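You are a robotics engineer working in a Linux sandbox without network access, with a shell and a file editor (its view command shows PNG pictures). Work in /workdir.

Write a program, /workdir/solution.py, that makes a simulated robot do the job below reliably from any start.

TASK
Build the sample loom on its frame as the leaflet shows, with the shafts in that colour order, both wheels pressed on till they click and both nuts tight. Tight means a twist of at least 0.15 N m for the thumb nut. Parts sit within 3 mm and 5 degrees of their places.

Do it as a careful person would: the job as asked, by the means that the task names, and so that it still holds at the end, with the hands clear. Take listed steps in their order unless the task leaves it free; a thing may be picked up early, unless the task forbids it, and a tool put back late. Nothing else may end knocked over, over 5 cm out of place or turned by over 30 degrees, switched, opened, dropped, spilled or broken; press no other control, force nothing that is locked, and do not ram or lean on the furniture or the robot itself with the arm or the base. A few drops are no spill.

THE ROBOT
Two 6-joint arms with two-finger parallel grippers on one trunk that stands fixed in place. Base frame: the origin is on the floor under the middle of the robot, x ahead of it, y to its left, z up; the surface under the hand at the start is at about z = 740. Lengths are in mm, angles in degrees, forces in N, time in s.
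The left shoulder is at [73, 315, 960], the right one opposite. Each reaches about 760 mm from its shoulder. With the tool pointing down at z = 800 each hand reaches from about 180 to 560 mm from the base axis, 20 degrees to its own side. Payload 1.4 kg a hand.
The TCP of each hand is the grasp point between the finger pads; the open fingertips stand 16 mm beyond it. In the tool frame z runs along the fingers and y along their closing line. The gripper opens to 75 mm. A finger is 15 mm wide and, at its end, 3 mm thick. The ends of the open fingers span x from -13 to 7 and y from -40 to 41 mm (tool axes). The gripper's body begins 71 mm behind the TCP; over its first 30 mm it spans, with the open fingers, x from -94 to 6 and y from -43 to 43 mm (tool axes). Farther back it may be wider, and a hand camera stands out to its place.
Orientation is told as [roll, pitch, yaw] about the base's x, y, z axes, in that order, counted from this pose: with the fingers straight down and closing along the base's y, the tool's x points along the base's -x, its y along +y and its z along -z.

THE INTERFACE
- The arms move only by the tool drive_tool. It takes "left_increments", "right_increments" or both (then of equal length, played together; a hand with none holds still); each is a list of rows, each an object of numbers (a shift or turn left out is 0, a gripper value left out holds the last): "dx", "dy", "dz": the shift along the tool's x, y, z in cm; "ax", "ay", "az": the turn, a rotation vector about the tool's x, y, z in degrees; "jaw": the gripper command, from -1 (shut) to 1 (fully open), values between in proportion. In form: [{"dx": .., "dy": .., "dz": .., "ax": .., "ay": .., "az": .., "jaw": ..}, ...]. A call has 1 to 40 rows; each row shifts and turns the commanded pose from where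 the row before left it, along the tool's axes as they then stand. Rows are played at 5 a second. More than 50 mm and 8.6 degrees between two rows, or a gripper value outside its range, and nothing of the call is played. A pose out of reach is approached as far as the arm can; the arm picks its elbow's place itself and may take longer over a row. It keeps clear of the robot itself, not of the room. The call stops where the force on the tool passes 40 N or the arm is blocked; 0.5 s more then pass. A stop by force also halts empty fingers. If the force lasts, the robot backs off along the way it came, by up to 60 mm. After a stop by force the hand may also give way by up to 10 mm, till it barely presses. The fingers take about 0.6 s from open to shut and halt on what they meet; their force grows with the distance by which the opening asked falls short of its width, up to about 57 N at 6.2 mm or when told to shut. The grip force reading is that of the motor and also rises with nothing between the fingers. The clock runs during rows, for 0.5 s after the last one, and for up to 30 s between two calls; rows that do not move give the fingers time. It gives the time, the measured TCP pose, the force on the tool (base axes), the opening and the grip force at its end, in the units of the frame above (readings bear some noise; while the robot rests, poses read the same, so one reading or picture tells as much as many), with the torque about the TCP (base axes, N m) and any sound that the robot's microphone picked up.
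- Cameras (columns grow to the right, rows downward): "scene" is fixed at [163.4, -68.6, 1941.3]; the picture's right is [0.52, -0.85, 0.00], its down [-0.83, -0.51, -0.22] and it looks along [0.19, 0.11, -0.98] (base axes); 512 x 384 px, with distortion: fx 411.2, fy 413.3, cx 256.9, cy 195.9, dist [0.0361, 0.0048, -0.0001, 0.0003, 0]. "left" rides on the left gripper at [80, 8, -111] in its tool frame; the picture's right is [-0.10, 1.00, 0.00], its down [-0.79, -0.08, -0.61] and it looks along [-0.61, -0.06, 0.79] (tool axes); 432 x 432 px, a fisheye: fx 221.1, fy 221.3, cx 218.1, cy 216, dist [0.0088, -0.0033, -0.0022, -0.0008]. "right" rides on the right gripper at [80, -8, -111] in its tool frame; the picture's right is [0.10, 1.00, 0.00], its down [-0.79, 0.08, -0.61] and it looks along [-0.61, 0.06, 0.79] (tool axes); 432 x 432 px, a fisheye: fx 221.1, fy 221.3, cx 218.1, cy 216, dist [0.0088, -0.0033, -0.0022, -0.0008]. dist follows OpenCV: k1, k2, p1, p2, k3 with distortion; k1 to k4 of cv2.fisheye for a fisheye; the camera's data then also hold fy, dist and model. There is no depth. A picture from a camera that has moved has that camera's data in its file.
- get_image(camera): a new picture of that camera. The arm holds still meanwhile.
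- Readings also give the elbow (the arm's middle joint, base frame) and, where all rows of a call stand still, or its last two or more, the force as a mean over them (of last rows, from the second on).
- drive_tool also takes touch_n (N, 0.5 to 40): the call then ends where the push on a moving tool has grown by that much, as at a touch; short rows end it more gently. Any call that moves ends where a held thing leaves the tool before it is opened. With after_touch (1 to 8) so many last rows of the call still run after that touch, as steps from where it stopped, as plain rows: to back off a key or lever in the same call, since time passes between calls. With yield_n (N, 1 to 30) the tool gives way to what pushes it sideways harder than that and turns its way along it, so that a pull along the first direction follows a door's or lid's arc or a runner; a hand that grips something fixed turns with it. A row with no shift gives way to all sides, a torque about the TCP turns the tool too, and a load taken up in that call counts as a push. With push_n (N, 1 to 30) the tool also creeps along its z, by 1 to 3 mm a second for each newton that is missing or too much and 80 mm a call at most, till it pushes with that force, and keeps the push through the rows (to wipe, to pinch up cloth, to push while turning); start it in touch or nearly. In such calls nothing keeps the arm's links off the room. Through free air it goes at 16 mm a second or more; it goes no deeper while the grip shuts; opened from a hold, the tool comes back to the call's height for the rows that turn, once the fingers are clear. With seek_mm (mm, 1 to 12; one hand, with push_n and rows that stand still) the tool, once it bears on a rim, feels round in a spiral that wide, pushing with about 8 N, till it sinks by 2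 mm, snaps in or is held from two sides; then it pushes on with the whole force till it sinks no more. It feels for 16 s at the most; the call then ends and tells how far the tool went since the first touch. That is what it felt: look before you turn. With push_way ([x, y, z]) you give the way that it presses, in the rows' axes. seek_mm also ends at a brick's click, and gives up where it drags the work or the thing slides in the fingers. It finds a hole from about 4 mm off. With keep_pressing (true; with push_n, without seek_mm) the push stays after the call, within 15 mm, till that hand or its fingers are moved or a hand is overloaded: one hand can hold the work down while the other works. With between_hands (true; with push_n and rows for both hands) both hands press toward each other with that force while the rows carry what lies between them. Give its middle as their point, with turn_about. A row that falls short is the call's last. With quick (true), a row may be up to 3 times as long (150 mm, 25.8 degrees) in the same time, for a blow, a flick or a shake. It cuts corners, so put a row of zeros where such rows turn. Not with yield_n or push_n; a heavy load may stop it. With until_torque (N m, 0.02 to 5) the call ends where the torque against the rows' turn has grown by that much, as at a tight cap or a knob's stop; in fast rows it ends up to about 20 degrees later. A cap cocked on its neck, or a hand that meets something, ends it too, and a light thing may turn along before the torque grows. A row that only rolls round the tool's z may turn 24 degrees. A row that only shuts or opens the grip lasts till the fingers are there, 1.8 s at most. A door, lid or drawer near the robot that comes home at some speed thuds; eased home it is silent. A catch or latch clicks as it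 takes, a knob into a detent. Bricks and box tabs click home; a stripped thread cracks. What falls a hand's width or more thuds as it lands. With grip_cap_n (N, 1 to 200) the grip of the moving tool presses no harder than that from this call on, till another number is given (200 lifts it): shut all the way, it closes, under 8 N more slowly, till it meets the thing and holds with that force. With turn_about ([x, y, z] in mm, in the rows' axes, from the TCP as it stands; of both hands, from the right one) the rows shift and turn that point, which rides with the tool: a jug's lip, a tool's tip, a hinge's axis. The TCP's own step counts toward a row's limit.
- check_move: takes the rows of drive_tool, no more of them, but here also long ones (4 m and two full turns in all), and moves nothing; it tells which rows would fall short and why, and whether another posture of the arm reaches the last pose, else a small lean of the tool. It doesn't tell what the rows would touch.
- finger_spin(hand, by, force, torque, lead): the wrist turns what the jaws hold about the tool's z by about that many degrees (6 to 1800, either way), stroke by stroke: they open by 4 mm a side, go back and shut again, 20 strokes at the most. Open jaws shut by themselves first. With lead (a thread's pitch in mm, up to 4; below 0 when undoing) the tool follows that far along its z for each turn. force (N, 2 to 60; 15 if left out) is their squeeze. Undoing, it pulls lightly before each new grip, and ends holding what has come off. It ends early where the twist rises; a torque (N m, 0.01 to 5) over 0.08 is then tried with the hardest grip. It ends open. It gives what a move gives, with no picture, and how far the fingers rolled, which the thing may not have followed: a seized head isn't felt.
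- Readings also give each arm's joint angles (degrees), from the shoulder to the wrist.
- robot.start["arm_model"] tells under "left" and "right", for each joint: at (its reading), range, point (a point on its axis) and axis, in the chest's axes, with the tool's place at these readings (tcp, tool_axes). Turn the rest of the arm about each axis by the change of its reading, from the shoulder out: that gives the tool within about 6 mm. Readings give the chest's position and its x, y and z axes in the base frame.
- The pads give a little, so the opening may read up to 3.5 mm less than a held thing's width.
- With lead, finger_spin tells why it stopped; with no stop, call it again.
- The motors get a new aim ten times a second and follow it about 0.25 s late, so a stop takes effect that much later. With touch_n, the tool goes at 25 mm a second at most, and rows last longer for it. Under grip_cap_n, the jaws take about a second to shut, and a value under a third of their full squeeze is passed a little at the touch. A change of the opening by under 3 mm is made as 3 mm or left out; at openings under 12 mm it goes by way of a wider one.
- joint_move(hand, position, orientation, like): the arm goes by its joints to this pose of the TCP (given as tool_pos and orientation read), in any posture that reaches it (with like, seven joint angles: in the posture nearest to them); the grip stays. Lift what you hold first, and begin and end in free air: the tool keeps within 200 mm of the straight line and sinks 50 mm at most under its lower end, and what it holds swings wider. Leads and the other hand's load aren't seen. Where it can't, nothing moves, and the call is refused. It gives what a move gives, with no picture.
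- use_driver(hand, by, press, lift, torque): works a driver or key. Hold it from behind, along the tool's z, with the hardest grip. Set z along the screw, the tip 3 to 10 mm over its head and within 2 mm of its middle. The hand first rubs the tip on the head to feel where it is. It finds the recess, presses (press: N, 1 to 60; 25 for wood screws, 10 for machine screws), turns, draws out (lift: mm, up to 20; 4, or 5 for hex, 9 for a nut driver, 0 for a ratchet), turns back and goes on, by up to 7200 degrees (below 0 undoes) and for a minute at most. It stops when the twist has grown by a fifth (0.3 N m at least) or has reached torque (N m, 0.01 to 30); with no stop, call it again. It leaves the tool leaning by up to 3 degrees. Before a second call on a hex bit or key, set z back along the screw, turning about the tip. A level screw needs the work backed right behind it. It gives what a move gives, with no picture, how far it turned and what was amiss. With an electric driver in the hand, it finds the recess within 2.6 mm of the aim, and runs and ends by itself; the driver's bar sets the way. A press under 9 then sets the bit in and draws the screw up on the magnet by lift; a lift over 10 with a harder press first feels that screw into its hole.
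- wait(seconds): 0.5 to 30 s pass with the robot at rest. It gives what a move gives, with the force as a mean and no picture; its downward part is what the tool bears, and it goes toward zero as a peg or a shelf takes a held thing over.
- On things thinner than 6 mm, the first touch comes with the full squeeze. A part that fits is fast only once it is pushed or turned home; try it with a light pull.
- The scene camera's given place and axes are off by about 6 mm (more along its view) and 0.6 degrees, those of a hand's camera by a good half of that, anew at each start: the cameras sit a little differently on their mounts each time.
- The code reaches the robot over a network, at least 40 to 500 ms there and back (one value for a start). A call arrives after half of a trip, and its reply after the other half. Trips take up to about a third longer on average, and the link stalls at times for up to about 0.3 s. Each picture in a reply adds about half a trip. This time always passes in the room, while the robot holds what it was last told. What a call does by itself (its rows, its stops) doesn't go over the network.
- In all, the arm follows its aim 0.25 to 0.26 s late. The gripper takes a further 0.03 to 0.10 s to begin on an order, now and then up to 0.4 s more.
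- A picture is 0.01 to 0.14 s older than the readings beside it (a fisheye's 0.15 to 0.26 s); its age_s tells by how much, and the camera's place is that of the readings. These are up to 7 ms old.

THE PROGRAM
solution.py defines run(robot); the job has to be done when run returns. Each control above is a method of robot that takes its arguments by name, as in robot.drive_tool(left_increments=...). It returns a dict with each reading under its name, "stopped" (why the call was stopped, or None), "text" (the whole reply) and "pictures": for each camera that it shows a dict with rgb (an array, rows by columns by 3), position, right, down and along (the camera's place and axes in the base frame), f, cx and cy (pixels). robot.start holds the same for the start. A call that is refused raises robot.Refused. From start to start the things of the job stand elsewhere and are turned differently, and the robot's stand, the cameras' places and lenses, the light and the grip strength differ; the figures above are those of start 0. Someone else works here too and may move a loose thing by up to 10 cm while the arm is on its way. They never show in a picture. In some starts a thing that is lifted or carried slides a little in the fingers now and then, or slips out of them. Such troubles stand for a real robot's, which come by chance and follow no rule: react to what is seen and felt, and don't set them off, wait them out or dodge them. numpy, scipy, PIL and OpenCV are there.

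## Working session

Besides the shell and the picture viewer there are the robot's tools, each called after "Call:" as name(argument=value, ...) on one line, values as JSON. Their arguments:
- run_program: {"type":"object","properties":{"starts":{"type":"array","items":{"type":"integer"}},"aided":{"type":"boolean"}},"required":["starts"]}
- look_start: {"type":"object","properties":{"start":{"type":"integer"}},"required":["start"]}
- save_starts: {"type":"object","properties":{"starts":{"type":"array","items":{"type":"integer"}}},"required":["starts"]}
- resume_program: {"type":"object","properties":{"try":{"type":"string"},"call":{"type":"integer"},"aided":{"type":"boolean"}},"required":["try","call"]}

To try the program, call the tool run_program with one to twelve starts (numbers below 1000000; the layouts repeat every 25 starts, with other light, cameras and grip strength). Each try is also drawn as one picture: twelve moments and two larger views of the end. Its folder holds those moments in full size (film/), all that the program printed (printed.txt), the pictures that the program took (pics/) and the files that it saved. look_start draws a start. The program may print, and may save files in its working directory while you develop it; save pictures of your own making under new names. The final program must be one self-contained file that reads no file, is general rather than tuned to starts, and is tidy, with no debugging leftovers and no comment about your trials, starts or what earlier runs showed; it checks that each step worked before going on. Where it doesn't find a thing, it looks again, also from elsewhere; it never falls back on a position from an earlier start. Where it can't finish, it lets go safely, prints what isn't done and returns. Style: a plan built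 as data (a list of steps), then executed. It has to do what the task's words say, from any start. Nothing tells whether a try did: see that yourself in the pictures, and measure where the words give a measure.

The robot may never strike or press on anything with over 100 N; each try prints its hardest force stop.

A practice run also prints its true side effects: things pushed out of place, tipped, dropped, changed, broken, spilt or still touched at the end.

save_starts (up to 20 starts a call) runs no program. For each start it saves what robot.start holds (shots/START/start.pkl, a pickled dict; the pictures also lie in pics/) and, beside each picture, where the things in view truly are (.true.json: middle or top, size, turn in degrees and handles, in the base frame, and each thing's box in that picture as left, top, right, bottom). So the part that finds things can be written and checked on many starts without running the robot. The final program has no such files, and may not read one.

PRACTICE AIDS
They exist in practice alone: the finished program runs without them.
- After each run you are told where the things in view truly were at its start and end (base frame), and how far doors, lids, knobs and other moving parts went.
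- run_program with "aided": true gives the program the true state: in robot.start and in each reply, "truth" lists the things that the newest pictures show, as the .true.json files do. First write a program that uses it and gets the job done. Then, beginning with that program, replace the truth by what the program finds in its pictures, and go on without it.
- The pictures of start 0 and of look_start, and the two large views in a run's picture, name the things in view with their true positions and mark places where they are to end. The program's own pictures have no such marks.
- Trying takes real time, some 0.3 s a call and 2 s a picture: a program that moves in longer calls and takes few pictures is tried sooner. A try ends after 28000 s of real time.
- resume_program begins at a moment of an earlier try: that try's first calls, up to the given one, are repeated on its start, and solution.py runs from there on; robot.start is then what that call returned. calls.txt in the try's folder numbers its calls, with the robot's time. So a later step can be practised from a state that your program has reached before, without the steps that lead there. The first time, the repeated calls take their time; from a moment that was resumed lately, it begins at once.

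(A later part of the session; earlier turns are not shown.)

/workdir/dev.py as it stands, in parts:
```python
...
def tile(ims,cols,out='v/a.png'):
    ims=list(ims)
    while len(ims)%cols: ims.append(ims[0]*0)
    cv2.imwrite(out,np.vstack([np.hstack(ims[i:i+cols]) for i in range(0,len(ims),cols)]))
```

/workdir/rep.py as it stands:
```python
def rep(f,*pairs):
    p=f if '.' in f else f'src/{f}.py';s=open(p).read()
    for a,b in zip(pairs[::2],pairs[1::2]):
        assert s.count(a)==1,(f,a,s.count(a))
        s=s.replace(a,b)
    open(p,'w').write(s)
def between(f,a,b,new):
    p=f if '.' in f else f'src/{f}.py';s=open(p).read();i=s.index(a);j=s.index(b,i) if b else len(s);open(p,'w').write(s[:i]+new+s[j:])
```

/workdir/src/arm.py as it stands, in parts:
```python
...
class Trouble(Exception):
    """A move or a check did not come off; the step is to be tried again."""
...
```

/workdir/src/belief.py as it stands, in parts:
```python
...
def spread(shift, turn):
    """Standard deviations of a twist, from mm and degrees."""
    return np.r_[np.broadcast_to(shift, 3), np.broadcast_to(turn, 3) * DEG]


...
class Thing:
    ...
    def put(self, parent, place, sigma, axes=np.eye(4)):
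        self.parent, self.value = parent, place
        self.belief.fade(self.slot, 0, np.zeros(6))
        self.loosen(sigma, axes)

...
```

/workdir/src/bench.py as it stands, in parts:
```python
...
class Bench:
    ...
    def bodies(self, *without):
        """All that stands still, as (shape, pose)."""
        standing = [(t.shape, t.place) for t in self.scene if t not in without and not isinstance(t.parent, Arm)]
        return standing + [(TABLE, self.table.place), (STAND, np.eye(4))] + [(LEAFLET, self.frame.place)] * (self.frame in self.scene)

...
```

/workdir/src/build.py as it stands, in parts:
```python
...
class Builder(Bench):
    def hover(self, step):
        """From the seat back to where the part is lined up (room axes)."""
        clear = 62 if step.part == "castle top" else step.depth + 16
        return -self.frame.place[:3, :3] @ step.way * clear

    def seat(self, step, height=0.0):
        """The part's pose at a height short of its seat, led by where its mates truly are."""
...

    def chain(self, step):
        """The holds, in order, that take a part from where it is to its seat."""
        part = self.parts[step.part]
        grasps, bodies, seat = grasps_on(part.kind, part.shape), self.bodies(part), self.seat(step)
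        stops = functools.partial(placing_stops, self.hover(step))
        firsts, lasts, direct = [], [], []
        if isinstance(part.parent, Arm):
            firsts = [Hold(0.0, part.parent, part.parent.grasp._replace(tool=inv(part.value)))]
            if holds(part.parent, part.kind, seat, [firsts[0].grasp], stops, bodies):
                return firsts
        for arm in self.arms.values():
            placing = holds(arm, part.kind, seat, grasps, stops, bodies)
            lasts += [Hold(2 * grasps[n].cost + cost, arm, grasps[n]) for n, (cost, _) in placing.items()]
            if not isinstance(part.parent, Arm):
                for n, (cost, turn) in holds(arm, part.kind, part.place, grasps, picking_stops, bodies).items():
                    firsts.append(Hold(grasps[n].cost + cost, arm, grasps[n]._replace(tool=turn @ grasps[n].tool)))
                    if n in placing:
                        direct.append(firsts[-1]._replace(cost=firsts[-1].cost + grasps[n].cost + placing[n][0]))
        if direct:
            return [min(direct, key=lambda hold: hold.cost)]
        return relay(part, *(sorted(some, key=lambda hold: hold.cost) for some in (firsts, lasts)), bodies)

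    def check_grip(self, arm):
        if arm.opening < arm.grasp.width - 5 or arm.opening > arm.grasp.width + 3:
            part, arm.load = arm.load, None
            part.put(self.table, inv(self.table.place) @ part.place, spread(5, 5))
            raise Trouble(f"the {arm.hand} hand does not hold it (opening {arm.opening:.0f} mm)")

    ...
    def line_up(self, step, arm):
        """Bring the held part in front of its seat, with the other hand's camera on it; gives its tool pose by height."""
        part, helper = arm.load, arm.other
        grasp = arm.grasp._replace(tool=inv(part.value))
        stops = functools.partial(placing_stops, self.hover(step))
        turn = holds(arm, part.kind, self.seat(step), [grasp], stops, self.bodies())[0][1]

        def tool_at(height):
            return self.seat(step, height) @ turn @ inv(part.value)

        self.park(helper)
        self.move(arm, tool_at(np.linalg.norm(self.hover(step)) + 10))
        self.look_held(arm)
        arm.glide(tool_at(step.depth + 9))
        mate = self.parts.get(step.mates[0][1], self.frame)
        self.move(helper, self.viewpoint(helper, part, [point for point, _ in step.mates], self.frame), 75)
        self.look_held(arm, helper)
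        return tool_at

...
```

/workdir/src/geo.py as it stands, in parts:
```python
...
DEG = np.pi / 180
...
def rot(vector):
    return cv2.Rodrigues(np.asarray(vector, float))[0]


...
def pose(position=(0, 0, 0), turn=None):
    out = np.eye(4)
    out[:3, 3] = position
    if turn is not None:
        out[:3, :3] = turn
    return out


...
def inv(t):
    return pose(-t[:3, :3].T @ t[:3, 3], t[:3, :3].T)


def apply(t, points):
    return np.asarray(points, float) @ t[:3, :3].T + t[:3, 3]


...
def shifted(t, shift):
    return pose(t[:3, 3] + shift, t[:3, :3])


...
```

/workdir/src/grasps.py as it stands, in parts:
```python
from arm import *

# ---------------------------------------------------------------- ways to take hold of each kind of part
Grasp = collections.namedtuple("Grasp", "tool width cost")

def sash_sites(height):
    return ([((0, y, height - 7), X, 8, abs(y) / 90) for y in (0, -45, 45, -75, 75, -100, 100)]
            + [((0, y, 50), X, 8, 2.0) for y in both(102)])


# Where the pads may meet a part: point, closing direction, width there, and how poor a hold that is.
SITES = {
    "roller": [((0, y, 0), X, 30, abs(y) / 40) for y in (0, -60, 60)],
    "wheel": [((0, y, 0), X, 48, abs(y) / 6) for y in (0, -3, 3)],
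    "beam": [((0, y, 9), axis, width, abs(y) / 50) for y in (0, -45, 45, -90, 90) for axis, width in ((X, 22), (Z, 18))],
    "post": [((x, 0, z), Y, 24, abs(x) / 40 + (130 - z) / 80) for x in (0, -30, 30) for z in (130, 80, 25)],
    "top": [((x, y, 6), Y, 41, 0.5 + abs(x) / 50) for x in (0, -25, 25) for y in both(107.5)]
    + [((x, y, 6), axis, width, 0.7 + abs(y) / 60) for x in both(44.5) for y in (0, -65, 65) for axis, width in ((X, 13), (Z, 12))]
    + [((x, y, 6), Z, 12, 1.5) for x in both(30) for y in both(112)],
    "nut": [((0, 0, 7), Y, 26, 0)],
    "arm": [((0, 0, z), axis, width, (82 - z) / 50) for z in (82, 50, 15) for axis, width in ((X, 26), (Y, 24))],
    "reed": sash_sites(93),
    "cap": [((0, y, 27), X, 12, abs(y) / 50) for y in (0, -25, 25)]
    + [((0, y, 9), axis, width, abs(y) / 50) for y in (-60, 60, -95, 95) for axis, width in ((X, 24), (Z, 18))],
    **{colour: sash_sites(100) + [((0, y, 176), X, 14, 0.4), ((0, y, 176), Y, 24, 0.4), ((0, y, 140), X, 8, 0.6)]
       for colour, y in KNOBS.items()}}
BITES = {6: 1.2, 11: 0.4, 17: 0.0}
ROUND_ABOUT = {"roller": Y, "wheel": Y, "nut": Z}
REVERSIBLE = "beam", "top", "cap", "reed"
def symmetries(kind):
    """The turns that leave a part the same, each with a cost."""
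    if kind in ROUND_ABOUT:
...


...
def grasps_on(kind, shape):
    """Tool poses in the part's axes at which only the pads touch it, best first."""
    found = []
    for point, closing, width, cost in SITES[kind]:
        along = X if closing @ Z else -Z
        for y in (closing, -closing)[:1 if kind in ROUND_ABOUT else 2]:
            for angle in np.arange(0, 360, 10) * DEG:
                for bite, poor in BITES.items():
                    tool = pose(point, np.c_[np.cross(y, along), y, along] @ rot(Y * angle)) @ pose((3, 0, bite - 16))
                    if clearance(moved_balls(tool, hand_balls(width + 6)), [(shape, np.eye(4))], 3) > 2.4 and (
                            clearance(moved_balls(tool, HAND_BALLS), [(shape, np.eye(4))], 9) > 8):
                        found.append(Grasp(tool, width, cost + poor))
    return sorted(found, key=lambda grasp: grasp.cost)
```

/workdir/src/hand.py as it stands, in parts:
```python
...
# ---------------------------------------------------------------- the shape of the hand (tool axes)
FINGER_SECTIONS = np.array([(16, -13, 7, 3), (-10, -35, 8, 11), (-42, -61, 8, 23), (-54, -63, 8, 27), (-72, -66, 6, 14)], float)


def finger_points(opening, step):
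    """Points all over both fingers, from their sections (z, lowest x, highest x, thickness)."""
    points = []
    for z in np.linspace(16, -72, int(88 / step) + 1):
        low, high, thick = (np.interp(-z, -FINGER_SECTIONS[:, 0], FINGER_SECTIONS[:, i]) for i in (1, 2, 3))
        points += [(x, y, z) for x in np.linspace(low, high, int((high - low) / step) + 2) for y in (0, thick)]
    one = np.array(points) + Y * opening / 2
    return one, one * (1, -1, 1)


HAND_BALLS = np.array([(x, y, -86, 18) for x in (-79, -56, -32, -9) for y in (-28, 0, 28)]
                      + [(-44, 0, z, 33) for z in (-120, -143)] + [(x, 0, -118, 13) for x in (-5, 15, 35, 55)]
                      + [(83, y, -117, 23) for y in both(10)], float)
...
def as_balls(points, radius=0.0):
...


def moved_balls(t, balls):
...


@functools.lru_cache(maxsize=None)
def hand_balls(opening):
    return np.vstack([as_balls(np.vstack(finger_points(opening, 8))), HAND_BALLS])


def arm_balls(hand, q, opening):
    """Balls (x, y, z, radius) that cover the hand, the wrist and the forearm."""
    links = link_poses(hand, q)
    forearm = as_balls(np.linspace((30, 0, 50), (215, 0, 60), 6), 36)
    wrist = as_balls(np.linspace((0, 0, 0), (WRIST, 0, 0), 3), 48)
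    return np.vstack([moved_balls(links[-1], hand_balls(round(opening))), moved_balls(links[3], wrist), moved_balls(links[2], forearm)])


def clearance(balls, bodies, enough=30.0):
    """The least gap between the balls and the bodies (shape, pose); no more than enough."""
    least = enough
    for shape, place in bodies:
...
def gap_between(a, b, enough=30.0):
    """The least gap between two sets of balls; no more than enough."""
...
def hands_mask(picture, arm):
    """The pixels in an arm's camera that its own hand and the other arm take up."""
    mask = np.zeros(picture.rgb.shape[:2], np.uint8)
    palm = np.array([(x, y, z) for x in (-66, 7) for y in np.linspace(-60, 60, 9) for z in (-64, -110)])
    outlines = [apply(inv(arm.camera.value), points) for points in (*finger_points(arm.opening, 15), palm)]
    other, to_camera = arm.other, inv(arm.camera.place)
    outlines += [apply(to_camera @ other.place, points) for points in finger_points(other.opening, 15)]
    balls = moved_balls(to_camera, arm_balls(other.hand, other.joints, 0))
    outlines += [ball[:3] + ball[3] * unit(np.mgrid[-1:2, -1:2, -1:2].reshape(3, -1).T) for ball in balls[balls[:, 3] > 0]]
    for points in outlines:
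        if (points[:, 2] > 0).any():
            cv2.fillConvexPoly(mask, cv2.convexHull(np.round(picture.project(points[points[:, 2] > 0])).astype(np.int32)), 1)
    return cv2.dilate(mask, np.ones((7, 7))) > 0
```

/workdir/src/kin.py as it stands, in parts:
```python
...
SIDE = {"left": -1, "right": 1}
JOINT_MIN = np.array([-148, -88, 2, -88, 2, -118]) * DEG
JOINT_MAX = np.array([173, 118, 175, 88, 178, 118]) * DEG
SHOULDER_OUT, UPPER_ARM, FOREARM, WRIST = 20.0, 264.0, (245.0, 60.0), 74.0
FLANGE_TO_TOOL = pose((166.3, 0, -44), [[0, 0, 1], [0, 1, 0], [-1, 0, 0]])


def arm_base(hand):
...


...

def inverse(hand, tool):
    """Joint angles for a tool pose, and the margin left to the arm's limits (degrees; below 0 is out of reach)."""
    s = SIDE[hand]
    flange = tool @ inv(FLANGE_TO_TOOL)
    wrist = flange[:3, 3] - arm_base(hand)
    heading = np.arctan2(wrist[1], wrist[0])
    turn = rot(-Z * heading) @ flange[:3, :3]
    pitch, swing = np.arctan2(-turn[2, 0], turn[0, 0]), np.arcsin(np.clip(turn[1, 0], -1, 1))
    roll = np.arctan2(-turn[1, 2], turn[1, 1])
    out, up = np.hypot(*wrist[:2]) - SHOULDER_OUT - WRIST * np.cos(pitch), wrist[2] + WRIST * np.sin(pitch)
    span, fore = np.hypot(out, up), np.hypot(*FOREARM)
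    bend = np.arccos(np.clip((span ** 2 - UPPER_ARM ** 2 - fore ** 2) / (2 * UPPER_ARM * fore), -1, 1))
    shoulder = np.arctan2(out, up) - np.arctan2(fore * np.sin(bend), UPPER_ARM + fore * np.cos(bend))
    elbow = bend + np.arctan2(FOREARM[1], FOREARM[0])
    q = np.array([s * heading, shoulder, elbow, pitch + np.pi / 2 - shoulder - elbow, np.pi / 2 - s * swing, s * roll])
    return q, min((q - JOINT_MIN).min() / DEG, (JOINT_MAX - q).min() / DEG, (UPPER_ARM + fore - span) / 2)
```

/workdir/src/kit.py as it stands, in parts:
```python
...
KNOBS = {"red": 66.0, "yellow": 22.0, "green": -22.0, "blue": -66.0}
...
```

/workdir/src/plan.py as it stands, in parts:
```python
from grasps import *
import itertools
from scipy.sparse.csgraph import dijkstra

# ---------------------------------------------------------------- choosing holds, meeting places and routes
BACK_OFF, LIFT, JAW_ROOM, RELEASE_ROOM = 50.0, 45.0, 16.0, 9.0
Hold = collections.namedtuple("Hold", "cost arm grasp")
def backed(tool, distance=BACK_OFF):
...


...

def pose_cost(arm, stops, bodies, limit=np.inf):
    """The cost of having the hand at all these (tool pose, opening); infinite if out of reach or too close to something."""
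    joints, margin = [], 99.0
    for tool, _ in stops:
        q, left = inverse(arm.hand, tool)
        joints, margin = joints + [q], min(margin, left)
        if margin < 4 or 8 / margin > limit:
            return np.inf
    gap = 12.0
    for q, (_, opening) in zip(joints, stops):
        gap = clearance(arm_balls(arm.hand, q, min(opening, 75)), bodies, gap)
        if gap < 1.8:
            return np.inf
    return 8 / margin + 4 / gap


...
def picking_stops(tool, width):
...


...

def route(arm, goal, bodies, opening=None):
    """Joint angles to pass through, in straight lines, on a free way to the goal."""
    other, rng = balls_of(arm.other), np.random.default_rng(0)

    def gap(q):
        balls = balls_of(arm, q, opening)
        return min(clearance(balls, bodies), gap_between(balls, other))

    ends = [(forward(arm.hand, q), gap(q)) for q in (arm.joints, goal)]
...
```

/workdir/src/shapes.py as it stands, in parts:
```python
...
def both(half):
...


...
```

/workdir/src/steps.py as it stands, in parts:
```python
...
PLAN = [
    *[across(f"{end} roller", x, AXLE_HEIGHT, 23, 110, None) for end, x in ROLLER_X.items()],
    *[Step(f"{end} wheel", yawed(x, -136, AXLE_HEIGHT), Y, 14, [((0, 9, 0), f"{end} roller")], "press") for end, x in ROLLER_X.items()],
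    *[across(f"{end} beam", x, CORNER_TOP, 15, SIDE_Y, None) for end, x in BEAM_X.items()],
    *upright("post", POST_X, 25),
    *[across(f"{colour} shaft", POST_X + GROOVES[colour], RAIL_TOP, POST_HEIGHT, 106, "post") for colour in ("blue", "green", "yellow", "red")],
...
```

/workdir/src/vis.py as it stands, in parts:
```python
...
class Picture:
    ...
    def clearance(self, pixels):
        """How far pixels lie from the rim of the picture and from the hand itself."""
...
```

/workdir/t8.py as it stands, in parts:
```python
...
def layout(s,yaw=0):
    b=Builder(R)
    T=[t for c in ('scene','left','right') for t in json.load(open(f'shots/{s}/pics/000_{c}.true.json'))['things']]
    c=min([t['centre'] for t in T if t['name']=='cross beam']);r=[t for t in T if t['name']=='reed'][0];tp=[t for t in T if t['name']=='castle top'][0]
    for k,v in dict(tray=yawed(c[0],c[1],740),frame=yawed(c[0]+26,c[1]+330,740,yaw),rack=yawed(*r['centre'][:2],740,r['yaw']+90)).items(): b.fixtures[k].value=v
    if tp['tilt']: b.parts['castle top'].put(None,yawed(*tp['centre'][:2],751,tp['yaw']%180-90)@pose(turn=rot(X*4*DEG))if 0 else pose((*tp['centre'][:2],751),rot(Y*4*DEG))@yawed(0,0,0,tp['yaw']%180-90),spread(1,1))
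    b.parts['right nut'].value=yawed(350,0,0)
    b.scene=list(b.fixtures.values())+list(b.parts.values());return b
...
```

View /workdir/v/a.png

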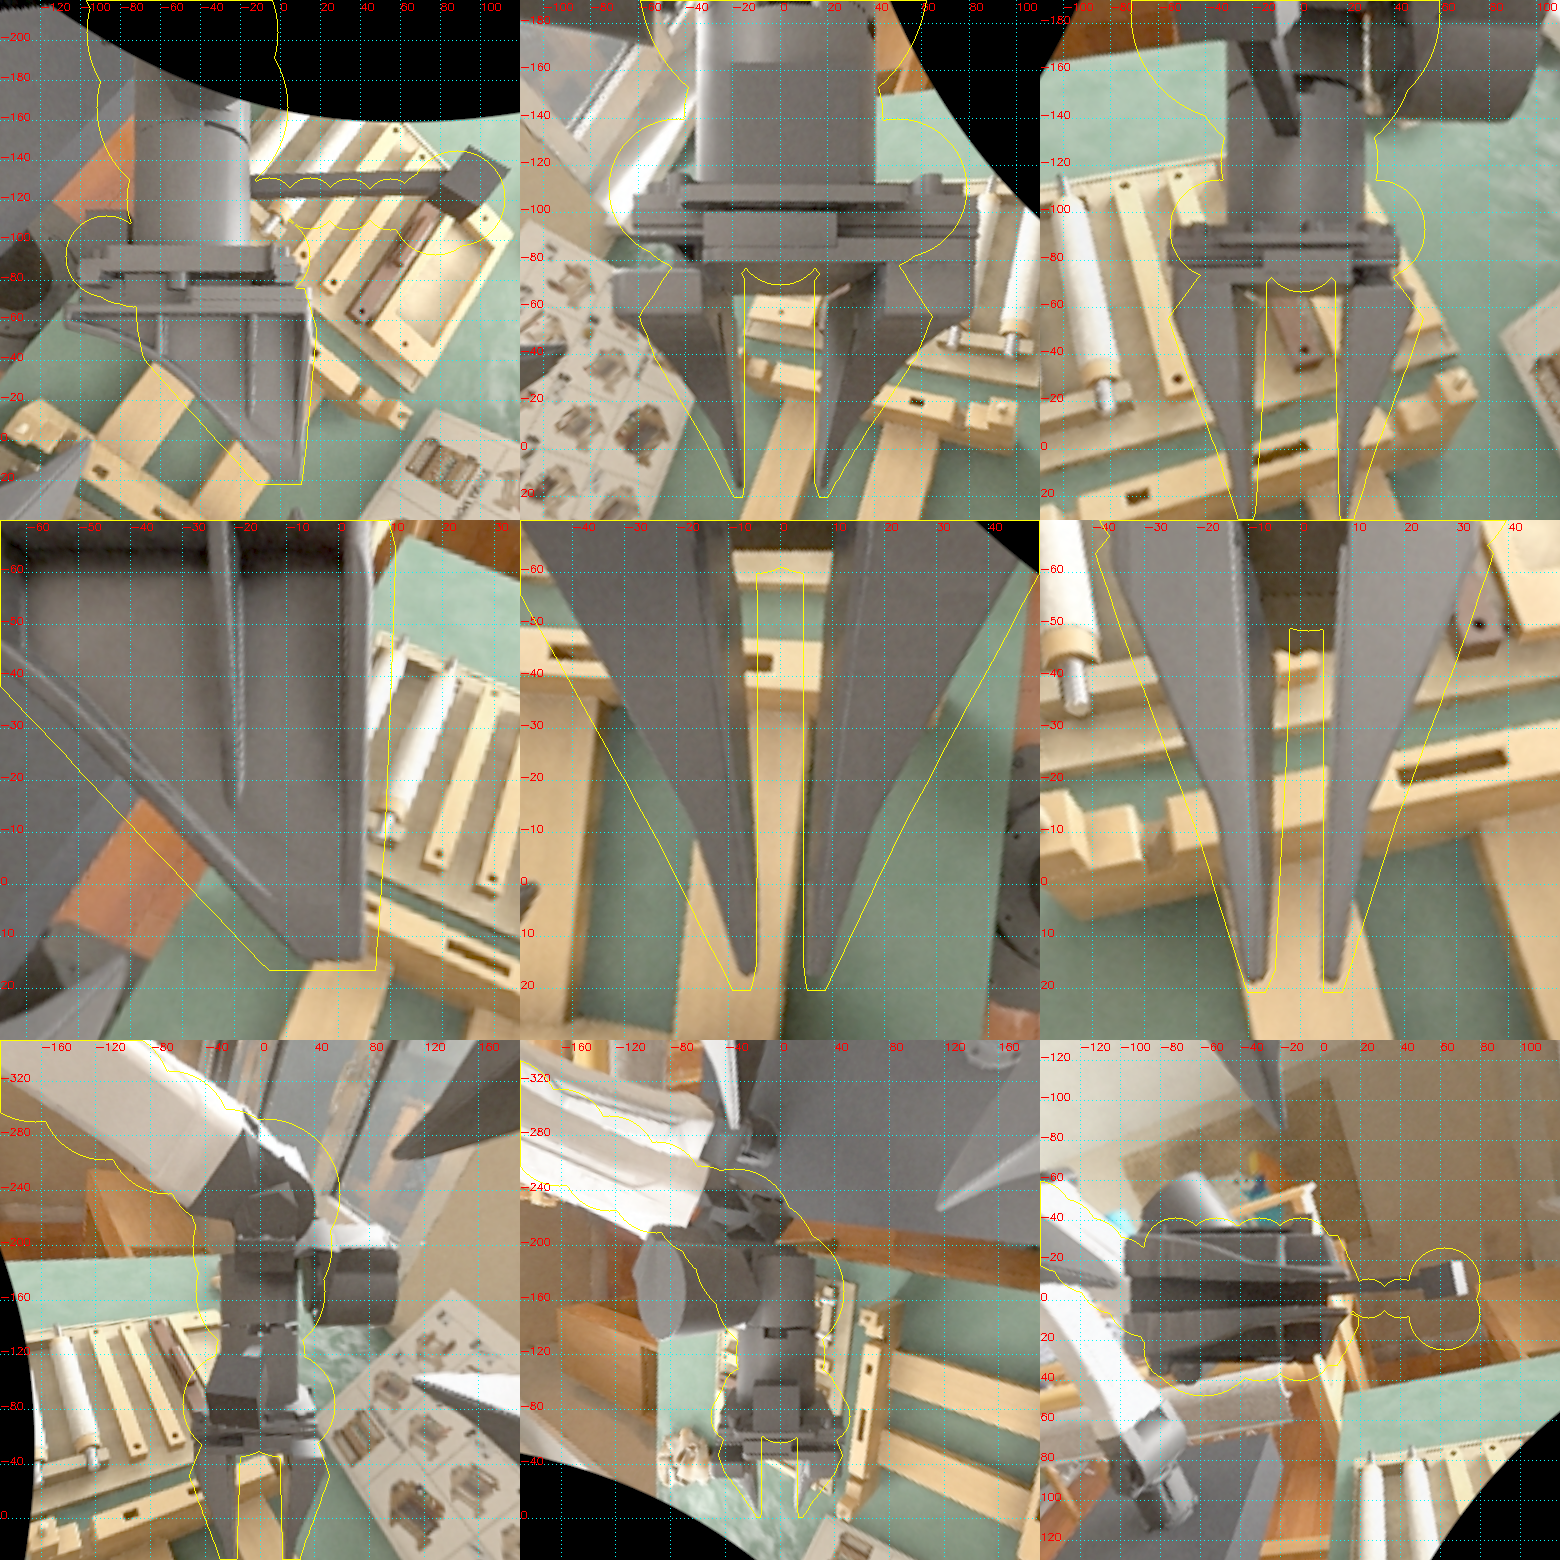

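```bash
cd /workdir && python3 - <<'E'
from rep import *
between('hand','FINGER_SECTIONS =','def finger_points','''FINGER_SECTIONS = np.array([(16, -9, 5.5, 3), (-12, -33, 5.5, 7.5), (-30, -50, 6.5, 14), (-46, -69, 7.5, 23), (-55, -92, 9, 27), (-72, -92, 9, 27)])


''')
between('hand','HAND_BALLS =','TABLE =','''HAND_BALLS = np.array([(x, y, -84, 15) for x in np.linspace(-82, -3, 5) for y in np.linspace(-29, 29, 4)]
                      + [(-44, 0, z, 31) for z in (-112, -132, -152, -175)] + [(x, 0, -126, 11) for x in (-5, 12, 29, 46, 63)]
                      + [(88, y, -121, 19) for y in both(8)], float)
''')
rep('hand','''    forearm = as_balls(np.linspace((30, 0, 50), (215, 0, 60), 6), 36)
    wrist = as_balls(np.linspace((0, 0, 0), (WRIST, 0, 0), 3), 48)
''','''    forearm = as_balls(np.linspace((30, 0, 50), (215, 0, 60), 6), 38)
    wrist = as_balls([(0, -12, 0), (0, 12, 0), (30, 0, 20), (WRIST, 0, 45), (WRIST, 0, 72)], 37)
''','palm = np.array([(x, y, z) for x in (-66, 7) for y in np.linspace(-60, 60, 9) for z in (-64, -110)])','palm = np.array([(x, y, z) for x in (-92, 7) for y in np.linspace(-48, 48, 9) for z in (-68, -110)])',
'    for z in np.linspace(16, -72, int(88 / step) + 1):','    for z in np.union1d(np.linspace(16, -72, int(88 / step) + 1), [-55]):')
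between('grasps','SITES = {','BITES','''SITES = {
    "roller": [((0, y, 0), X, 30, abs(y) / 40) for y in (0, -60, 60)],
    "wheel": [((0, y, 0), X, 48, abs(y) / 6) for y in (0, -3, 3)] + [((0, 0, 14), Y, 18, 0.3)],
    "beam": [((0, y, 9), axis, width, abs(y) / 50) for y in (0, -45, 45, -90, 90) for axis, width in ((X, 22), (Z, 18))],
    "post": [((x, 0, z), Y, 24, abs(x) / 40 + (130 - z) / 80) for x in (0, -36, 36) for z in (130, 80, 25)]
    + [((0, 5, z), X, 88, 9) for z in ()],
    "top": [((x, y, 6), Y, 39, 0.5 + abs(x) / 50) for x in (0, -25, 25) for y in both(108.5)]
    + [((x, y, 6), axis, width, 0.7 + abs(y) / 60) for x in both(44.5) for y in (0, -65, 65) for axis, width in ((X, 13), (Z, 12))]
    + [((x, y, 6), Z, 12, 1.5) for x in both(30) for y in both(112)],
    "nut": [((0, 0, z), Y, 26, (z - 6) / 4) for z in (6, 8)],
    "arm": [((0, 0, z), axis, width, (82 - z) / 50) for z in (82, 50, 15) for axis, width in ((X, 26), (Y, 24))],
    "reed": sash_sites(93),
    "cap": [((0, y, 27), X, 14, abs(y) / 50) for y in (0, -25, 25)]
    + [((0, y, 9), axis, width, abs(y) / 50) for y in (-60, 60, -95, 95) for axis, width in ((X, 24), (Z, 18))],
    **{colour: sash_sites(100) + [((0, y, 176), X, 13, 0.4), ((0, y, 176), Y, 24, 0.4), ((0, y, 140), X, 8, 0.6)]
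       for colour, y in KNOBS.items()}}
'''.replace('\n    + [((0, 5, z), X, 88, 9) for z in ()]',''))
rep('grasps','BITES = {6: 1.2, 11: 0.4, 17: 0.0}','BITES = {3: 2.0, 6: 1.2, 11: 0.4, 17: 0.0}','pose((3, 0, bite - 16))','pose((2.5, 0, bite - 16))')
E
sed -i "s/b.parts\['castle top'\].put(None/b.parts['castle top'].put(b.table/; s/b.parts\['right nut'\].value=yawed(350,0,0)/b.parts['right nut'].value=yawed(345,-50,0)/" t8.py
time python3 t8.py "[(0,-3),(11,4)]" | cut -c1-170
```

```text
start 0 [432.   0.]
   front roller r c=2.6 p=[-0. -3.  5.] z=[ 0.  0. -1.] | 10
   back roller r c=2.2 p=[-0. -3.  5.] z=[ 0.  0. -1.] | 10
   front wheel l c=2.8 p=[-3.  5. 12.] z=[ 0.3 -0.2 -1. ] | r c=1.5 p=[  4.   0. -23.] z=[-0.2  0.   1. ] | l c=2.3 p=[ 0. -0. -1.] z=[ 0.  0. -1.] | 42
   back wheel r c=5.7 p=[-0. -8.  6.] z=[ 0.   0.6 -0.8] | 17
   front beam r c=4.7 p=[ 0. -2. 19.] z=[ 0.  0. -1.] | 5
   back beam found no way to hold it that reaches its place 5
   left post l c=1.0 p=[ -1.   0. 128.] z=[ 0.6  0.  -0.8] | 2
   right post l c=1.7 p=[  1.   0. 127.] z=[-0.8  0.  -0.6] | 1
   blue shaft l c=0.8 p=[ 0. -3. 93.] z=[ 0.  -0.3 -0.9] | r c=1.9 p=[  0. -66. 173.] z=[ 0.   0.9 -0.3] | 2
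   green shaft l c=0.9 p=[ -2. -22. 174.] z=[ 0.5  0.  -0.9] | r c=0.8 p=[  0. -73.  94.] z=[ 0.   0.8 -0.6] | l c=1.4 p=[  1. -22. 173.] z=[ 1.   0.  -0.2] | 5
   yellow shaft l c=3.4 p=[ -1.  22. 173.] z=[ 0.8  0.  -0.6] | 3
   red shaft l c=2.2 p=[ -0.  66. 173.] z=[ 0.9  0.  -0.5] | 3
   castle top r c=4.0 p=[  -5. -108.    7.] z=[ 0.8  0.  -0.6] | 6
   left nut found no way to hold it that reaches its place 43
   right nut found no way to hold it that reaches its place 4
   left beater arm l c=1.0 p=[-1.  0. 80.] z=[ 0.6  0.  -0.8] | 2
   right beater arm l c=1.0 p=[ 1.  0. 79.] z=[-0.8  0.  -0.6] | 2
   reed found no way to hold it that reaches its place 6
   beater cap r c=5.5 p=[ 0. -7. 38.] z=[ 0.   0.3 -0.9] | 4
start 11 [ 482. -150.]
   front roller r c=2.8 p=[0. 2. 5.] z=[ 0.  0. -1.] | 9
   back roller r c=2.3 p=[0. 2. 5.] z=[ 0.  0. -1.] | 8
   front wheel r c=1.7 p=[-0. -5.  3.] z=[ 0.   0.5 -0.9] | l c=0.7 p=[  5.   0. -17.] z=[-0.5  0.   0.9] | r c=2.4 p=[ 0. -0. -1.] z=[ 0.   0.2 -1. ] | 30
   back wheel r c=6.6 p=[-0. -8.  6.] z=[ 0.   0.6 -0.8] | 13
   front beam r c=4.9 p=[ 0.  2. 19.] z=[ 0.  0. -1.] | 5
   back beam found no way to hold it that reaches its place 4
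   left post l c=1.9 p=[ -1.   0. 128.] z=[ 0.6  0.  -0.8] | 2
   right post found no way to hold it that reaches its place 6
   blue shaft l c=1.0 p=[ 0.  0. 90.] z=[ 0.  -0.9 -0.5] | r c=1.3 p=[  0. -66. 173.] z=[ 0.9  0.  -0.3] | 2
   green shaft l c=1.8 p=[ 0. 76. 91.] z=[ 0.  -0.6 -0.8] | r c=1.3 p=[  0. -22. 173.] z=[ 0.9  0.  -0.3] | 3
   yellow shaft l c=1.6 p=[ 0. 73. 94.] z=[ 0.  -0.8 -0.6] | r c=1.3 p=[  0.  22. 173.] z=[ 0.9  0.  -0.3] | 2
   red shaft r c=2.7 p=[  1.  66. 173.] z=[ 1.   0.  -0.2] | 2
   castle top r c=4.3 p=[  -5. -108.    7.] z=[ 0.8  0.  -0.6] | 6
   left nut found no way to hold it that reaches its place 5
   right nut found no way to hold it that reaches its place 4
   left beater arm l c=1.0 p=[-1.  0. 79.] z=[ 0.8  0.  -0.6] | 2
   right beater arm r c=7.8 p=[13.  0. 84.] z=[-0.9  0.  -0.3] | 1
   reed found no way to hold it that reaches its place 5
   beater cap r c=6.6 p=[ 0.  9. 37.] z=[-0.  -0.5 -0.9] | 3
real	4m46.569s
user	4m46.290s
sys	0m0.285s
```

```bash
cd /workdir && cat > t9.py <<'E'
from t8 import *
for s,yaw,name in eval(sys.argv[1]):
    b=layout(s,yaw);print(s,name)
    for st in PLAN:
        if st.part==name:
            part=b.parts[name];G=grasps_on(part.kind,part.shape);bodies=b.bodies(part);names=[n for t in b.scene if t is not part for n in [t.kind]]+['table','stand','leaflet'];print(len(G),'grasps')
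            for what,place,stops in (('pick',part.place,picking_stops),('place',b.seat(st),functools.partial(placing_stops,b.hover(st)))):
              for a in b.arms.values():
                out=[]
                for g in G:
                    for turn,_ in symmetries(part.kind):
                        S=stops(place@turn@g.tool,g.width);Q=[inverse(a.hand,t) for t,_ in S];m=min(x[1] for x in Q)
                        if m>0:
                            B=np.vstack([arm_balls(a.hand,q,min(o,75)) for (q,_),(_,o) in zip(Q,S)]);c=[clearance(B,[x],9) for x in bodies]
                            out.append((min(min(c)-1.8,m-4),m,min(c),names[np.argmin(c)],turn@g.tool,g.width))
                out.sort(key=lambda o:-o[0]);print('  ',what,a.hand,len(out),sum(o[0]>0 for o in out))
                for o in out[:2]: print(f'       m={o[1]:.0f} c={o[2]:.1f} {o[3]} p={o[4][:3,3].round()} z={o[4][:3,2].round(2)} x={o[4][:3,0].round(1)} w={o[5]}')
        b.parts[st.part].put(b.frame,st.seat,spread(1,1))
E
time python3 t9.py "[(11,4,'back beam'),(11,4,'left nut'),(11,4,'reed'),(11,4,'right post')]"
```

```text
11 back beam
1752 grasps
   pick left 0 0
   pick right 588 104
       m=13 c=6.0 tray p=[ 0.  2. 22.] z=[ 0.  0. -1.] x=[0. 1. 0.] w=22
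       m=11 c=6.0 tray p=[-0. -2. 22.] z=[ 0.  0. -1.] x=[-0. -1.  0.] w=22
   place left 438 0
       m=25 c=-3.9 roller p=[-8. 10.  9.] z=[ 0.8 -0.6  0. ] x=[0.6 0.8 0. ] w=18
       m=25 c=-3.9 roller p=[-8. 10.  9.] z=[ 0.8 -0.6  0. ] x=[0.6 0.8 0. ] w=18
   place right 560 0
       m=7 c=-4.5 roller p=[ -6. -91.   9.] z=[ 0.9 -0.3  0. ] x=[-0.3 -0.9  0. ] w=18
       m=7 c=-4.5 roller p=[ -6. -91.   9.] z=[ 0.9 -0.3  0. ] x=[-0.3 -0.9  0. ] w=18
11 left nut
288 grasps
   pick left 797 6
       m=18 c=3.4 rack p=[ 0.  9. 18.] z=[-0.  -0.5 -0.9] x=[ 0.   0.9 -0.5] w=26
       m=27 c=2.6 rack p=[ 0. 10. 16.] z=[-0.  -0.6 -0.8] x=[ 0.   0.8 -0.6] w=26
   pick right 603 0
       m=49 c=-0.0 rack p=[-9.  0. 13.] z=[ 0.8  0.  -0.6] x=[-0.6  0.  -0.8] w=26
       m=50 c=-0.1 rack p=[-12.   0.  12.] z=[ 0.8  0.  -0.6] x=[-0.6  0.  -0.8] w=26
   place left 484 0
       m=6 c=1.0 top p=[ 2.  8. 18.] z=[-0.2 -0.7 -0.6] x=[-0.2 -0.6  0.8] w=26
       m=8 c=0.6 top p=[-3. 10. 16.] z=[ 0.2 -0.6 -0.8] x=[-0.2  0.7 -0.6] w=26
   place right 549 1
       m=6 c=2.2 top p=[-4.  2. 21.] z=[ 0.4 -0.2 -0.9] x=[ 0.8 -0.4  0.5] w=26
       m=7 c=1.5 top p=[-6.  3. 20.] z=[ 0.6 -0.3 -0.8] x=[ 0.7 -0.4  0.6] w=26
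11 reed
1232 grasps
   pick left 1004 936
       m=32 c=9.0 frame p=[ 0.  2. 85.] z=[ 0.  0. -1.] x=[0. 1. 0.] w=8
       m=12 c=9.0 frame p=[-0. -2. 85.] z=[ 0.  0. -1.] x=[-0. -1.  0.] w=8
   pick right 310 144
       m=52 c=9.0 frame p=[-0. -1. 83.] z=[ 0.   0.8 -0.6] x=[-0.  -0.6 -0.8] w=8
       m=34 c=9.0 frame p=[-0. -1. 84.] z=[ 0.   0.6 -0.8] x=[-0.  -0.8 -0.6] w=8
   place left 238 0
       m=44 c=-1.4 arm p=[ 0. 85. 89.] z=[ 0.  -0.9 -0.5] x=[ 0.   0.5 -0.9] w=8
       m=44 c=-1.4 arm p=[ 0. 85. 89.] z=[-0.  -0.9 -0.5] x=[ 0.   0.5 -0.9] w=8
   place right 512 0
       m=4 c=1.5 top p=[ 0. 39. 95.] z=[ 0.   0.3 -0.9] x=[-0.  -0.9 -0.3] w=8
       m=4 c=1.5 top p=[ 0. 39. 95.] z=[ 0.   0.3 -0.9] x=[ 0.  -0.9 -0.3] w=8
11 right post
1268 grasps
   pick left 119 21
       m=20 c=9.0 frame p=[  1.   0. 128.] z=[-0.6  0.  -0.8] x=[ 0.8  0.  -0.6] w=24
       m=20 c=9.0 frame p=[  5.   0. 132.] z=[-0.6  0.  -0.8] x=[ 0.8  0.  -0.6] w=24
   pick right 106 0
       m=5 c=-1.5 blue p=[ 13.   0. 134.] z=[-0.9  0.  -0.5] x=[ 0.5  0.  -0.9] w=24
       m=4 c=-3.0 blue p=[ 10.   0. 133.] z=[-0.9  0.  -0.5] x=[ 0.5  0.  -0.9] w=24
   place left 0 0
   place right 132 96
       m=32 c=9.0 frame p=[ -0.   0. 127.] z=[-0.9  0.  -0.3] x=[ 0.3  0.  -0.9] w=24
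       m=43 c=9.0 frame p=[  0.   0. 127.] z=[-0.9  0.  -0.5] x=[ 0.5  0.  -0.9] w=24
real	0m39.612s
user	0m38.965s
sys	0m0.097s
```

```bash
cd /workdir && python3 - <<'E'
from rep import *
between('kin','def inverse(',None,'''def inverse(hand, tool):
    """Joint angles for tool poses, and the margin left to the arm's limits (degrees; below 0 is out of reach)."""
    s = SIDE[hand]
    flange = tool @ TOOL_TO_FLANGE
    x, y, z = np.moveaxis(flange[..., :3, 3] - arm_base(hand), -1, 0)
    heading = np.arctan2(y, x)
    cos, sin = np.cos(heading)[..., None], np.sin(heading)[..., None]
    ahead, across = cos * flange[..., 0, :] + sin * flange[..., 1, :], cos * flange[..., 1, :] - sin * flange[..., 0, :]
    pitch, swing = np.arctan2(-flange[..., 2, 0], ahead[..., 0]), np.arcsin(np.clip(across[..., 0], -1, 1))
    roll = np.arctan2(-across[..., 2], across[..., 1])
    out, up = np.hypot(x, y) - SHOULDER_OUT - WRIST * np.cos(pitch), z + WRIST * np.sin(pitch)
    span, fore = np.hypot(out, up), np.hypot(*FOREARM)
    bend = np.arccos(np.clip((span ** 2 - UPPER_ARM ** 2 - fore ** 2) / (2 * UPPER_ARM * fore), -1, 1))
    shoulder = np.arctan2(out, up) - np.arctan2(fore * np.sin(bend), UPPER_ARM + fore * np.cos(bend))
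    elbow = bend + np.arctan2(FOREARM[1], FOREARM[0])
    q = np.stack([s * heading, shoulder, elbow, pitch + np.pi / 2 - shoulder - elbow, np.pi / 2 - s * swing, s * roll], -1)
    return q, np.minimum(np.minimum(q - JOINT_MIN, JOINT_MAX - q).min(-1) / DEG, (UPPER_ARM + fore - span) / 2)
''')
rep('kin','[-1, 0, 0]])\n','[-1, 0, 0]])\nTOOL_TO_FLANGE = inv(FLANGE_TO_TOOL)\n')
rep('geo','''    return pose(t[:3, 3] + shift, t[:3, :3])''','''    return pose(shift) @ t''')
rep('hand','''def hand_balls(opening):
    return np.vstack([as_balls(np.vstack(finger_points(opening, 8))), HAND_BALLS])''','''def hand_balls(opening, step=8):
    return np.vstack([as_balls(np.vstack(finger_points(opening, step))), HAND_BALLS])''')
rep('grasps','"tool width cost")','"tool width cost family")',
'''for x in (0, -36, 36) for z in (130, 80, 25)],''','''for x in (0, -34, 34) for z in (130, 90, 55, 20)],''',
'''[((0, 0, z), Y, 26, (z - 6) / 4) for z in (6, 8)],''','''[((0, 0, 7), Y, 26, 0)],''')
between('grasps','@functools.lru_cache(maxsize=None)\ndef grasps_on',None,'''@functools.lru_cache(maxsize=None)
def grasps_on(kind, shape):
    """Tool poses in the part's axes at which only the pads touch it, best first. A family differs only in its bite."""
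    found, body = [], [(shape, np.eye(4))]
    ways = itertools.product(SITES[kind], (1,) if kind in ROUND_ABOUT else both(1), np.arange(0, 360, 10) * DEG)
    for family, ((point, closing, width, cost), sign, angle) in enumerate(ways):
        along = X if closing @ Z else -Z
        for bite, poor in BITES.items():
            tool = pose(point, np.c_[np.cross(sign * closing, along), sign * closing, along] @ rot(Y * angle)) @ pose((2.5, 0, bite - 16))
            if kind == "nut" and tool[2, 2] < 0:
                rise = 2.6 - apply(tool, finger_points(width, 8)[0])[:, 2].min()
                tool, poor = shifted(tool, Z * rise), max(rise, 0) / 2 + abs(bite - 6) / 10
            if clearance(moved_balls(tool, hand_balls(width + 6)), body, 3) > 2.4 and clearance(moved_balls(tool, HAND_BALLS), body, 9) > 8:
                found.append(Grasp(tool, width, cost + poor, family))
    return sorted((grasp for grasp in found if kind != "nut" or grasp.cost < 2.5), key=lambda grasp: grasp.cost)
''')
rep('grasps','from arm import *\n','from arm import *\nimport itertools\n')
rep('plan','import itertools\n','','BACK_OFF, LIFT, JAW_ROOM, RELEASE_ROOM = 50.0, 45.0, 16.0, 9.0','BACK_OFF, LIFT, JAW_ROOM, RELEASE_ROOM, PASS_COST = 50.0, 45.0, 16.0, 6.5, 5.0')
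between('plan','def pose_cost(','def route(','''def picking_stops(tool):
    """The poses that a hand goes through to take a part, each with the room left between part and jaws."""
    return [(tool, JAW_ROOM), (backed(tool), JAW_ROOM), (shifted(tool, Z * LIFT), 0)]


def placing_stops(back, tool):
    return [(tool, RELEASE_ROOM), (shifted(tool, back), 0), (shifted(tool, back / 2), 0), (backed(tool, 35), RELEASE_ROOM)]


class Access:
    """How well an arm can use each grasp on a part at some place. Reach is worked out at once, room when asked for."""

    def __init__(self, arm, kind, place, grasps, stops, bodies):
        self.arm, self.grasps, self.bodies, self.known = arm, grasps, bodies, {}
        self.turns, extra = map(np.array, zip(*symmetries(kind)))
        tools, self.rooms = zip(*stops(place @ self.turns @ np.array([grasp.tool for grasp in grasps])[:, None]))
        self.joints, margin = inverse(arm.hand, np.stack(tools, 2))
        self.strain = np.where(margin.min(2) > 4, 12 / np.maximum(margin.min(2), 4) + extra, np.inf)
        self.bound = self.strain.min(1)

    def best(self, number):
        """The least cost of a grasp over the part's symmetries (infinite if there is no room), and that symmetry."""
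        if number not in self.known:
            best = np.inf, None
            for k in np.argsort(self.strain[number]):
                if self.strain[number, k] >= best[0] - 0.2:
                    break
                gap = 10.0
                for q, room in zip(self.joints[number, k], self.rooms):
                    if gap > 1.6:
                        gap = clearance(arm_balls(self.arm.hand, q, min(self.grasps[number].width + room, 75)), self.bodies, gap)
                if gap > 1.6 and self.strain[number, k] + 4 / gap - 0.4 < best[0]:
                    best = self.strain[number, k] + 4 / gap - 0.4, self.turns[k]
            self.known[number] = best
        return self.known[number]

    def hold(self, number, weight):
        """The hold by a grasp, with the part's symmetry worked in."""
        (cost, turn), grasp = self.best(number), self.grasps[number]
        return Hold(cost + weight * grasp.cost, self.arm, grasp._replace(tool=turn @ grasp.tool))

    def holds(self, weight):
        """The best hold of each family."""
        found = {}
        for number, grasp in enumerate(self.grasps):
            if grasp.family not in found and np.isfinite(self.bound[number]) and np.isfinite(self.best(number)[0]):
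                found[grasp.family] = self.hold(number, weight)
        return list(found.values())


def direct_hold(picking, placing):
    """The best hold with which one arm can both take a part and fit it, in a list; an empty list if there is none."""
    bounds, found = picking.bound + placing.bound + 3 * np.array([grasp.cost for grasp in picking.grasps]), []
    for number in np.argsort(bounds):
        if bounds[number] >= (found[0].cost if found else np.inf):
            break
        if np.isfinite(placing.best(number)[0]) and np.isfinite(picking.best(number)[0]):
            hold = picking.hold(number, 3)
            found = [min(found + [hold._replace(cost=hold.cost + placing.best(number)[0])], key=lambda h: h.cost)]
    return found


def hands_fit(a, b):
    """Whether two hands can hold one part by these grasps, and come and go."""
    for step, distances in ((40, [0]), (13, (0, 30))):
        swept = [np.vstack([moved_balls(backed(g.tool, d), hand_balls(min(g.width + JAW_ROOM, 75), step)) for d in distances]) for g in (a, b)]
        if gap_between(*swept, 12) < 11:
            return False
    return True


MEETING_TURNS = Rotation.random(1500, random_state=0).as_matrix()
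MEETING_SPOTS = np.random.default_rng(0).uniform((260, -90, 960), (470, 90, 1160), (1500, 3))


def meeting_place(giver, taker, shape, bodies):
    """A pose in free air for a part at which both holds are within easy reach, or None."""
    places = np.tile(np.eye(4), (len(MEETING_TURNS), 1, 1))
    places[:, :3, :3] = MEETING_TURNS
    places[:, :3, 3] = MEETING_SPOTS - MEETING_TURNS @ (giver.grasp.tool[:3, 3] + taker.grasp.tool[:3, 3]) / 2
    joints, margins = zip(*(inverse(hold.arm.hand, backed(places @ hold.grasp.tool, d)) for hold in (giver, taker) for d in (0, BACK_OFF)))
    margin = np.min(margins, 0)
    for k in np.argsort(-margin)[:min(12, (margin > 8).sum())]:
        a, a_back, b, b_back = (arm_balls(hold.arm.hand, q[k], hold.grasp.width) for hold, q in zip((giver, giver, taker, taker), joints))
        if clearance(np.vstack([a, a_back, b, b_back, as_balls(apply(places[k], shape.skin))]), bodies) > 25 and (
                min(gap_between(a, b), gap_between(a_back, b), gap_between(a, b_back)) > 11):
            return places[k]
    return None


def relay(part, firsts, lasts, bodies):
    """The cheapest chain of holds found from one of firsts to one of lasts, passed from hand to hand up to three times."""
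    turns = [turn for turn, _ in symmetries(part.kind)[::2 if part.kind in ROUND_ABOUT else 1]]

    def turned(holds):
        return [hold._replace(grasp=hold.grasp._replace(tool=turn @ hold.grasp.tool)) for hold in holds for turn in turns]

    def passes(chains, holds, scatter):
        """Longer chains, cheap ones first."""
        costs = np.add.outer([sum(h.cost for h in chain) for chain in chains], [h.cost for h in holds])
        costs += scatter * np.random.default_rng(0).uniform(size=costs.shape)
        costs[np.equal.outer([chain[-1].arm.hand for chain in chains], [h.arm.hand for h in holds])] = np.inf
        tried = 0
        for i, j in zip(*np.unravel_index(np.argsort(costs, None)[:min(5000, np.isfinite(costs).sum())], costs.shape)):
            if tried < 150 and hands_fit(chains[i][-1].grasp, holds[j].grasp):
                tried += 1
                if meeting_place(chains[i][-1], holds[j], part.shape, bodies) is not None:
                    yield chains[i] + [holds[j]]

    chains, lasts = [[hold] for hold in firsts], turned(lasts)
    for _ in range(3 if firsts and lasts else 0):
        found = [chain for scatter in (0.3, 6) for chain in itertools.islice(passes(chains, lasts, scatter), 1)]
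        if found:
            return min(found, key=lambda chain: sum(h.cost for h in chain))
        between = [Hold(grasp.cost, arm, grasp) for grasp in grasps_on(part.kind, part.shape) for arm in (firsts[0].arm, firsts[0].arm.other)]
        chains = list(itertools.islice(passes(chains, turned(between), 4), 40))
        if not chains:
            break
    return []


''')
between('build','    def chain(','    def check_grip','''    def access(self, arm, step, grasps):
        part = self.parts[step.part]
        return Access(arm, part.kind, self.seat(step), grasps, functools.partial(placing_stops, self.hover(step)), self.bodies(part))

    def chain(self, step):
        """The holds, in order, that take a part from where it is to its seat."""
        part = self.parts[step.part]
        grasps, bodies, direct = grasps_on(part.kind, part.shape), self.bodies(part), []
        placing = [self.access(arm, step, grasps) for arm in self.arms.values()]
        if isinstance(part.parent, Arm):
            firsts = [Hold(0.0, part.parent, part.parent.grasp._replace(tool=inv(part.value)))]
            if self.access(part.parent, step, [firsts[0].grasp]).holds(0):
                return firsts
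        else:
            picking = [Access(arm, part.kind, part.place, grasps, picking_stops, bodies) for arm in self.arms.values()]
            direct = sorted((hold for pair in zip(picking, placing) for hold in direct_hold(*pair)), key=lambda hold: hold.cost)[:1]
            if direct and direct[0].cost < PASS_COST + 2:
                return direct
            firsts = [hold for access in picking for hold in access.holds(1)]
        chains = [direct, relay(part, firsts, [hold for access in placing for hold in access.holds(2)], bodies)]
        if not any(chains):
            raise Trouble("found no way to hold it that reaches its place")
        return min(filter(None, chains), key=lambda chain: sum(hold.cost + PASS_COST for hold in chain))

''')
rep('build','''        grasp = arm.grasp._replace(tool=inv(part.value))
        stops = functools.partial(placing_stops, self.hover(step))
        turn = holds(arm, part.kind, self.seat(step), [grasp], stops, self.bodies())[0][1]
''','''        turn = self.access(arm, step, [arm.grasp._replace(tool=inv(part.value))]).best(0)[1]
''')
E
sed -i 's/S=stops(place@turn@g.tool,g.width);/S=[(t,g.width+o) for t,o in stops(place@turn@g.tool)];/' t9.py
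time python3 t8.py "[(0,-3),(11,4)]" | cut -c1-170
```

```text
start 0 [432.   0.]
   front roller r c=2.4 p=[-0. -3.  5.] z=[ 0.  0. -1.] | 1
   back roller r c=2.2 p=[-0. -3.  4.] z=[ 0.   0.2 -1. ] | 1
   front wheel r c=11.3 p=[  3. -12.  10.] z=[-0.2  0.5 -0.8] | 15
   back wheel r c=6.4 p=[-0. -8.  6.] z=[ 0.   0.6 -0.8] | 5
   front beam r c=5.5 p=[ 0. -2. 19.] z=[ 0.  0. -1.] | 1
   back beam found no way to hold it that reaches its place 3
   left post l c=0.4 p=[ -1.   0. 128.] z=[ 0.6  0.  -0.8] | 1
   right post l c=1.3 p=[  1.   0. 127.] z=[-0.8  0.  -0.6] | 0
   blue shaft l c=0.7 p=[ 0. -3. 93.] z=[ 0.  -0.3 -0.9] | r c=1.9 p=[  0. -66. 173.] z=[ 0.   0.9 -0.3] | 2
   green shaft l c=0.8 p=[ -2. -22. 174.] z=[ 0.3  0.  -0.9] | r c=0.5 p=[ 0. 43. 94.] z=[ 0.  -0.8 -0.6] | l c=1.2 p=[  1. -22. 174.] z=[1. 0. 0.] | 3
   yellow shaft l c=3.7 p=[ -1.  22. 173.] z=[ 0.8  0.  -0.6] | 1
   red shaft l c=2.2 p=[ -0.  66. 173.] z=[ 0.9  0.  -0.5] | 1
   castle top r c=4.4 p=[  -5. -108.    7.] z=[ 0.8  0.  -0.6] | 1
   left nut l c=6.4 p=[-2.  8. 19.] z=[ 0.1 -0.5 -0.9] | 0
   right nut found no way to hold it that reaches its place 1
   left beater arm l c=0.4 p=[-1.  0. 80.] z=[ 0.6  0.  -0.8] | 0
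   right beater arm l c=0.5 p=[ 1.  0. 79.] z=[-0.8  0.  -0.6] | 0
   reed l c=7.0 p=[-0. -6. 95.] z=[ 0.   0.3 -0.9] | 1
   beater cap r c=7.2 p=[ 0. -7. 38.] z=[ 0.   0.3 -0.9] | 3
start 11 [ 482. -150.]
   front roller r c=2.8 p=[0. 2. 5.] z=[ 0.  0. -1.] | 0
   back roller r c=2.3 p=[0. 3. 4.] z=[ 0.  -0.2 -1. ] | 0
   front wheel r c=10.6 p=[ -0. -12.  10.] z=[ 0.   0.5 -0.9] | 11
   back wheel r c=7.5 p=[-0. -8.  6.] z=[ 0.   0.6 -0.8] | 11
   front beam r c=5.6 p=[ 0.  2. 19.] z=[ 0.  0. -1.] | 1
   back beam found no way to hold it that reaches its place 2
   left post l c=1.9 p=[ -1.   0. 128.] z=[ 0.6  0.  -0.8] | 1
   right post l c=0.5 p=[  1.   0. 127.] z=[-0.8  0.  -0.6] | r c=0.5 p=[ 1.  0. 93.] z=[1.  0.  0.2] | l c=0.0 p=[  3.   0. 129.] z=[ 0.2  0.  -1. ] | r c=3.1 p=[34.  0.
   blue shaft l c=0.8 p=[ 0.  0. 90.] z=[ 0.  -0.9 -0.5] | r c=1.1 p=[ -0. -66. 173.] z=[ 0.9  0.  -0.5] | 1
   green shaft l c=1.7 p=[  0. 102.  91.] z=[ 0.  -0.5 -0.9] | r c=1.2 p=[  1. -22. 173.] z=[ 1.   0.  -0.2] | 2
   yellow shaft l c=1.5 p=[ 0. 73. 94.] z=[ 0.  -0.8 -0.6] | r c=1.3 p=[  1.  22. 174.] z=[1. 0. 0.] | 1
   red shaft r c=3.0 p=[  1.  66. 173.] z=[ 1.   0.  -0.2] | 1
   castle top r c=4.8 p=[  -5. -108.    7.] z=[ 0.8  0.  -0.6] | 1
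   left nut l c=8.0 p=[-5.  9. 18.] z=[ 0.3 -0.6 -0.8] | 3
   right nut found no way to hold it that reaches its place 1
   left beater arm l c=0.4 p=[-1.  0. 79.] z=[ 0.8  0.  -0.6] | 0
   right beater arm r c=10.6 p=[13.  0. 84.] z=[-0.9  0.  -0.3] | 2
   reed found no way to hold it that reaches its place 2
   beater cap r c=8.5 p=[ 0.  9. 37.] z=[-0.  -0.5 -0.9] | 2
real	1m27.453s
user	1m27.136s
sys	0m0.140s
```

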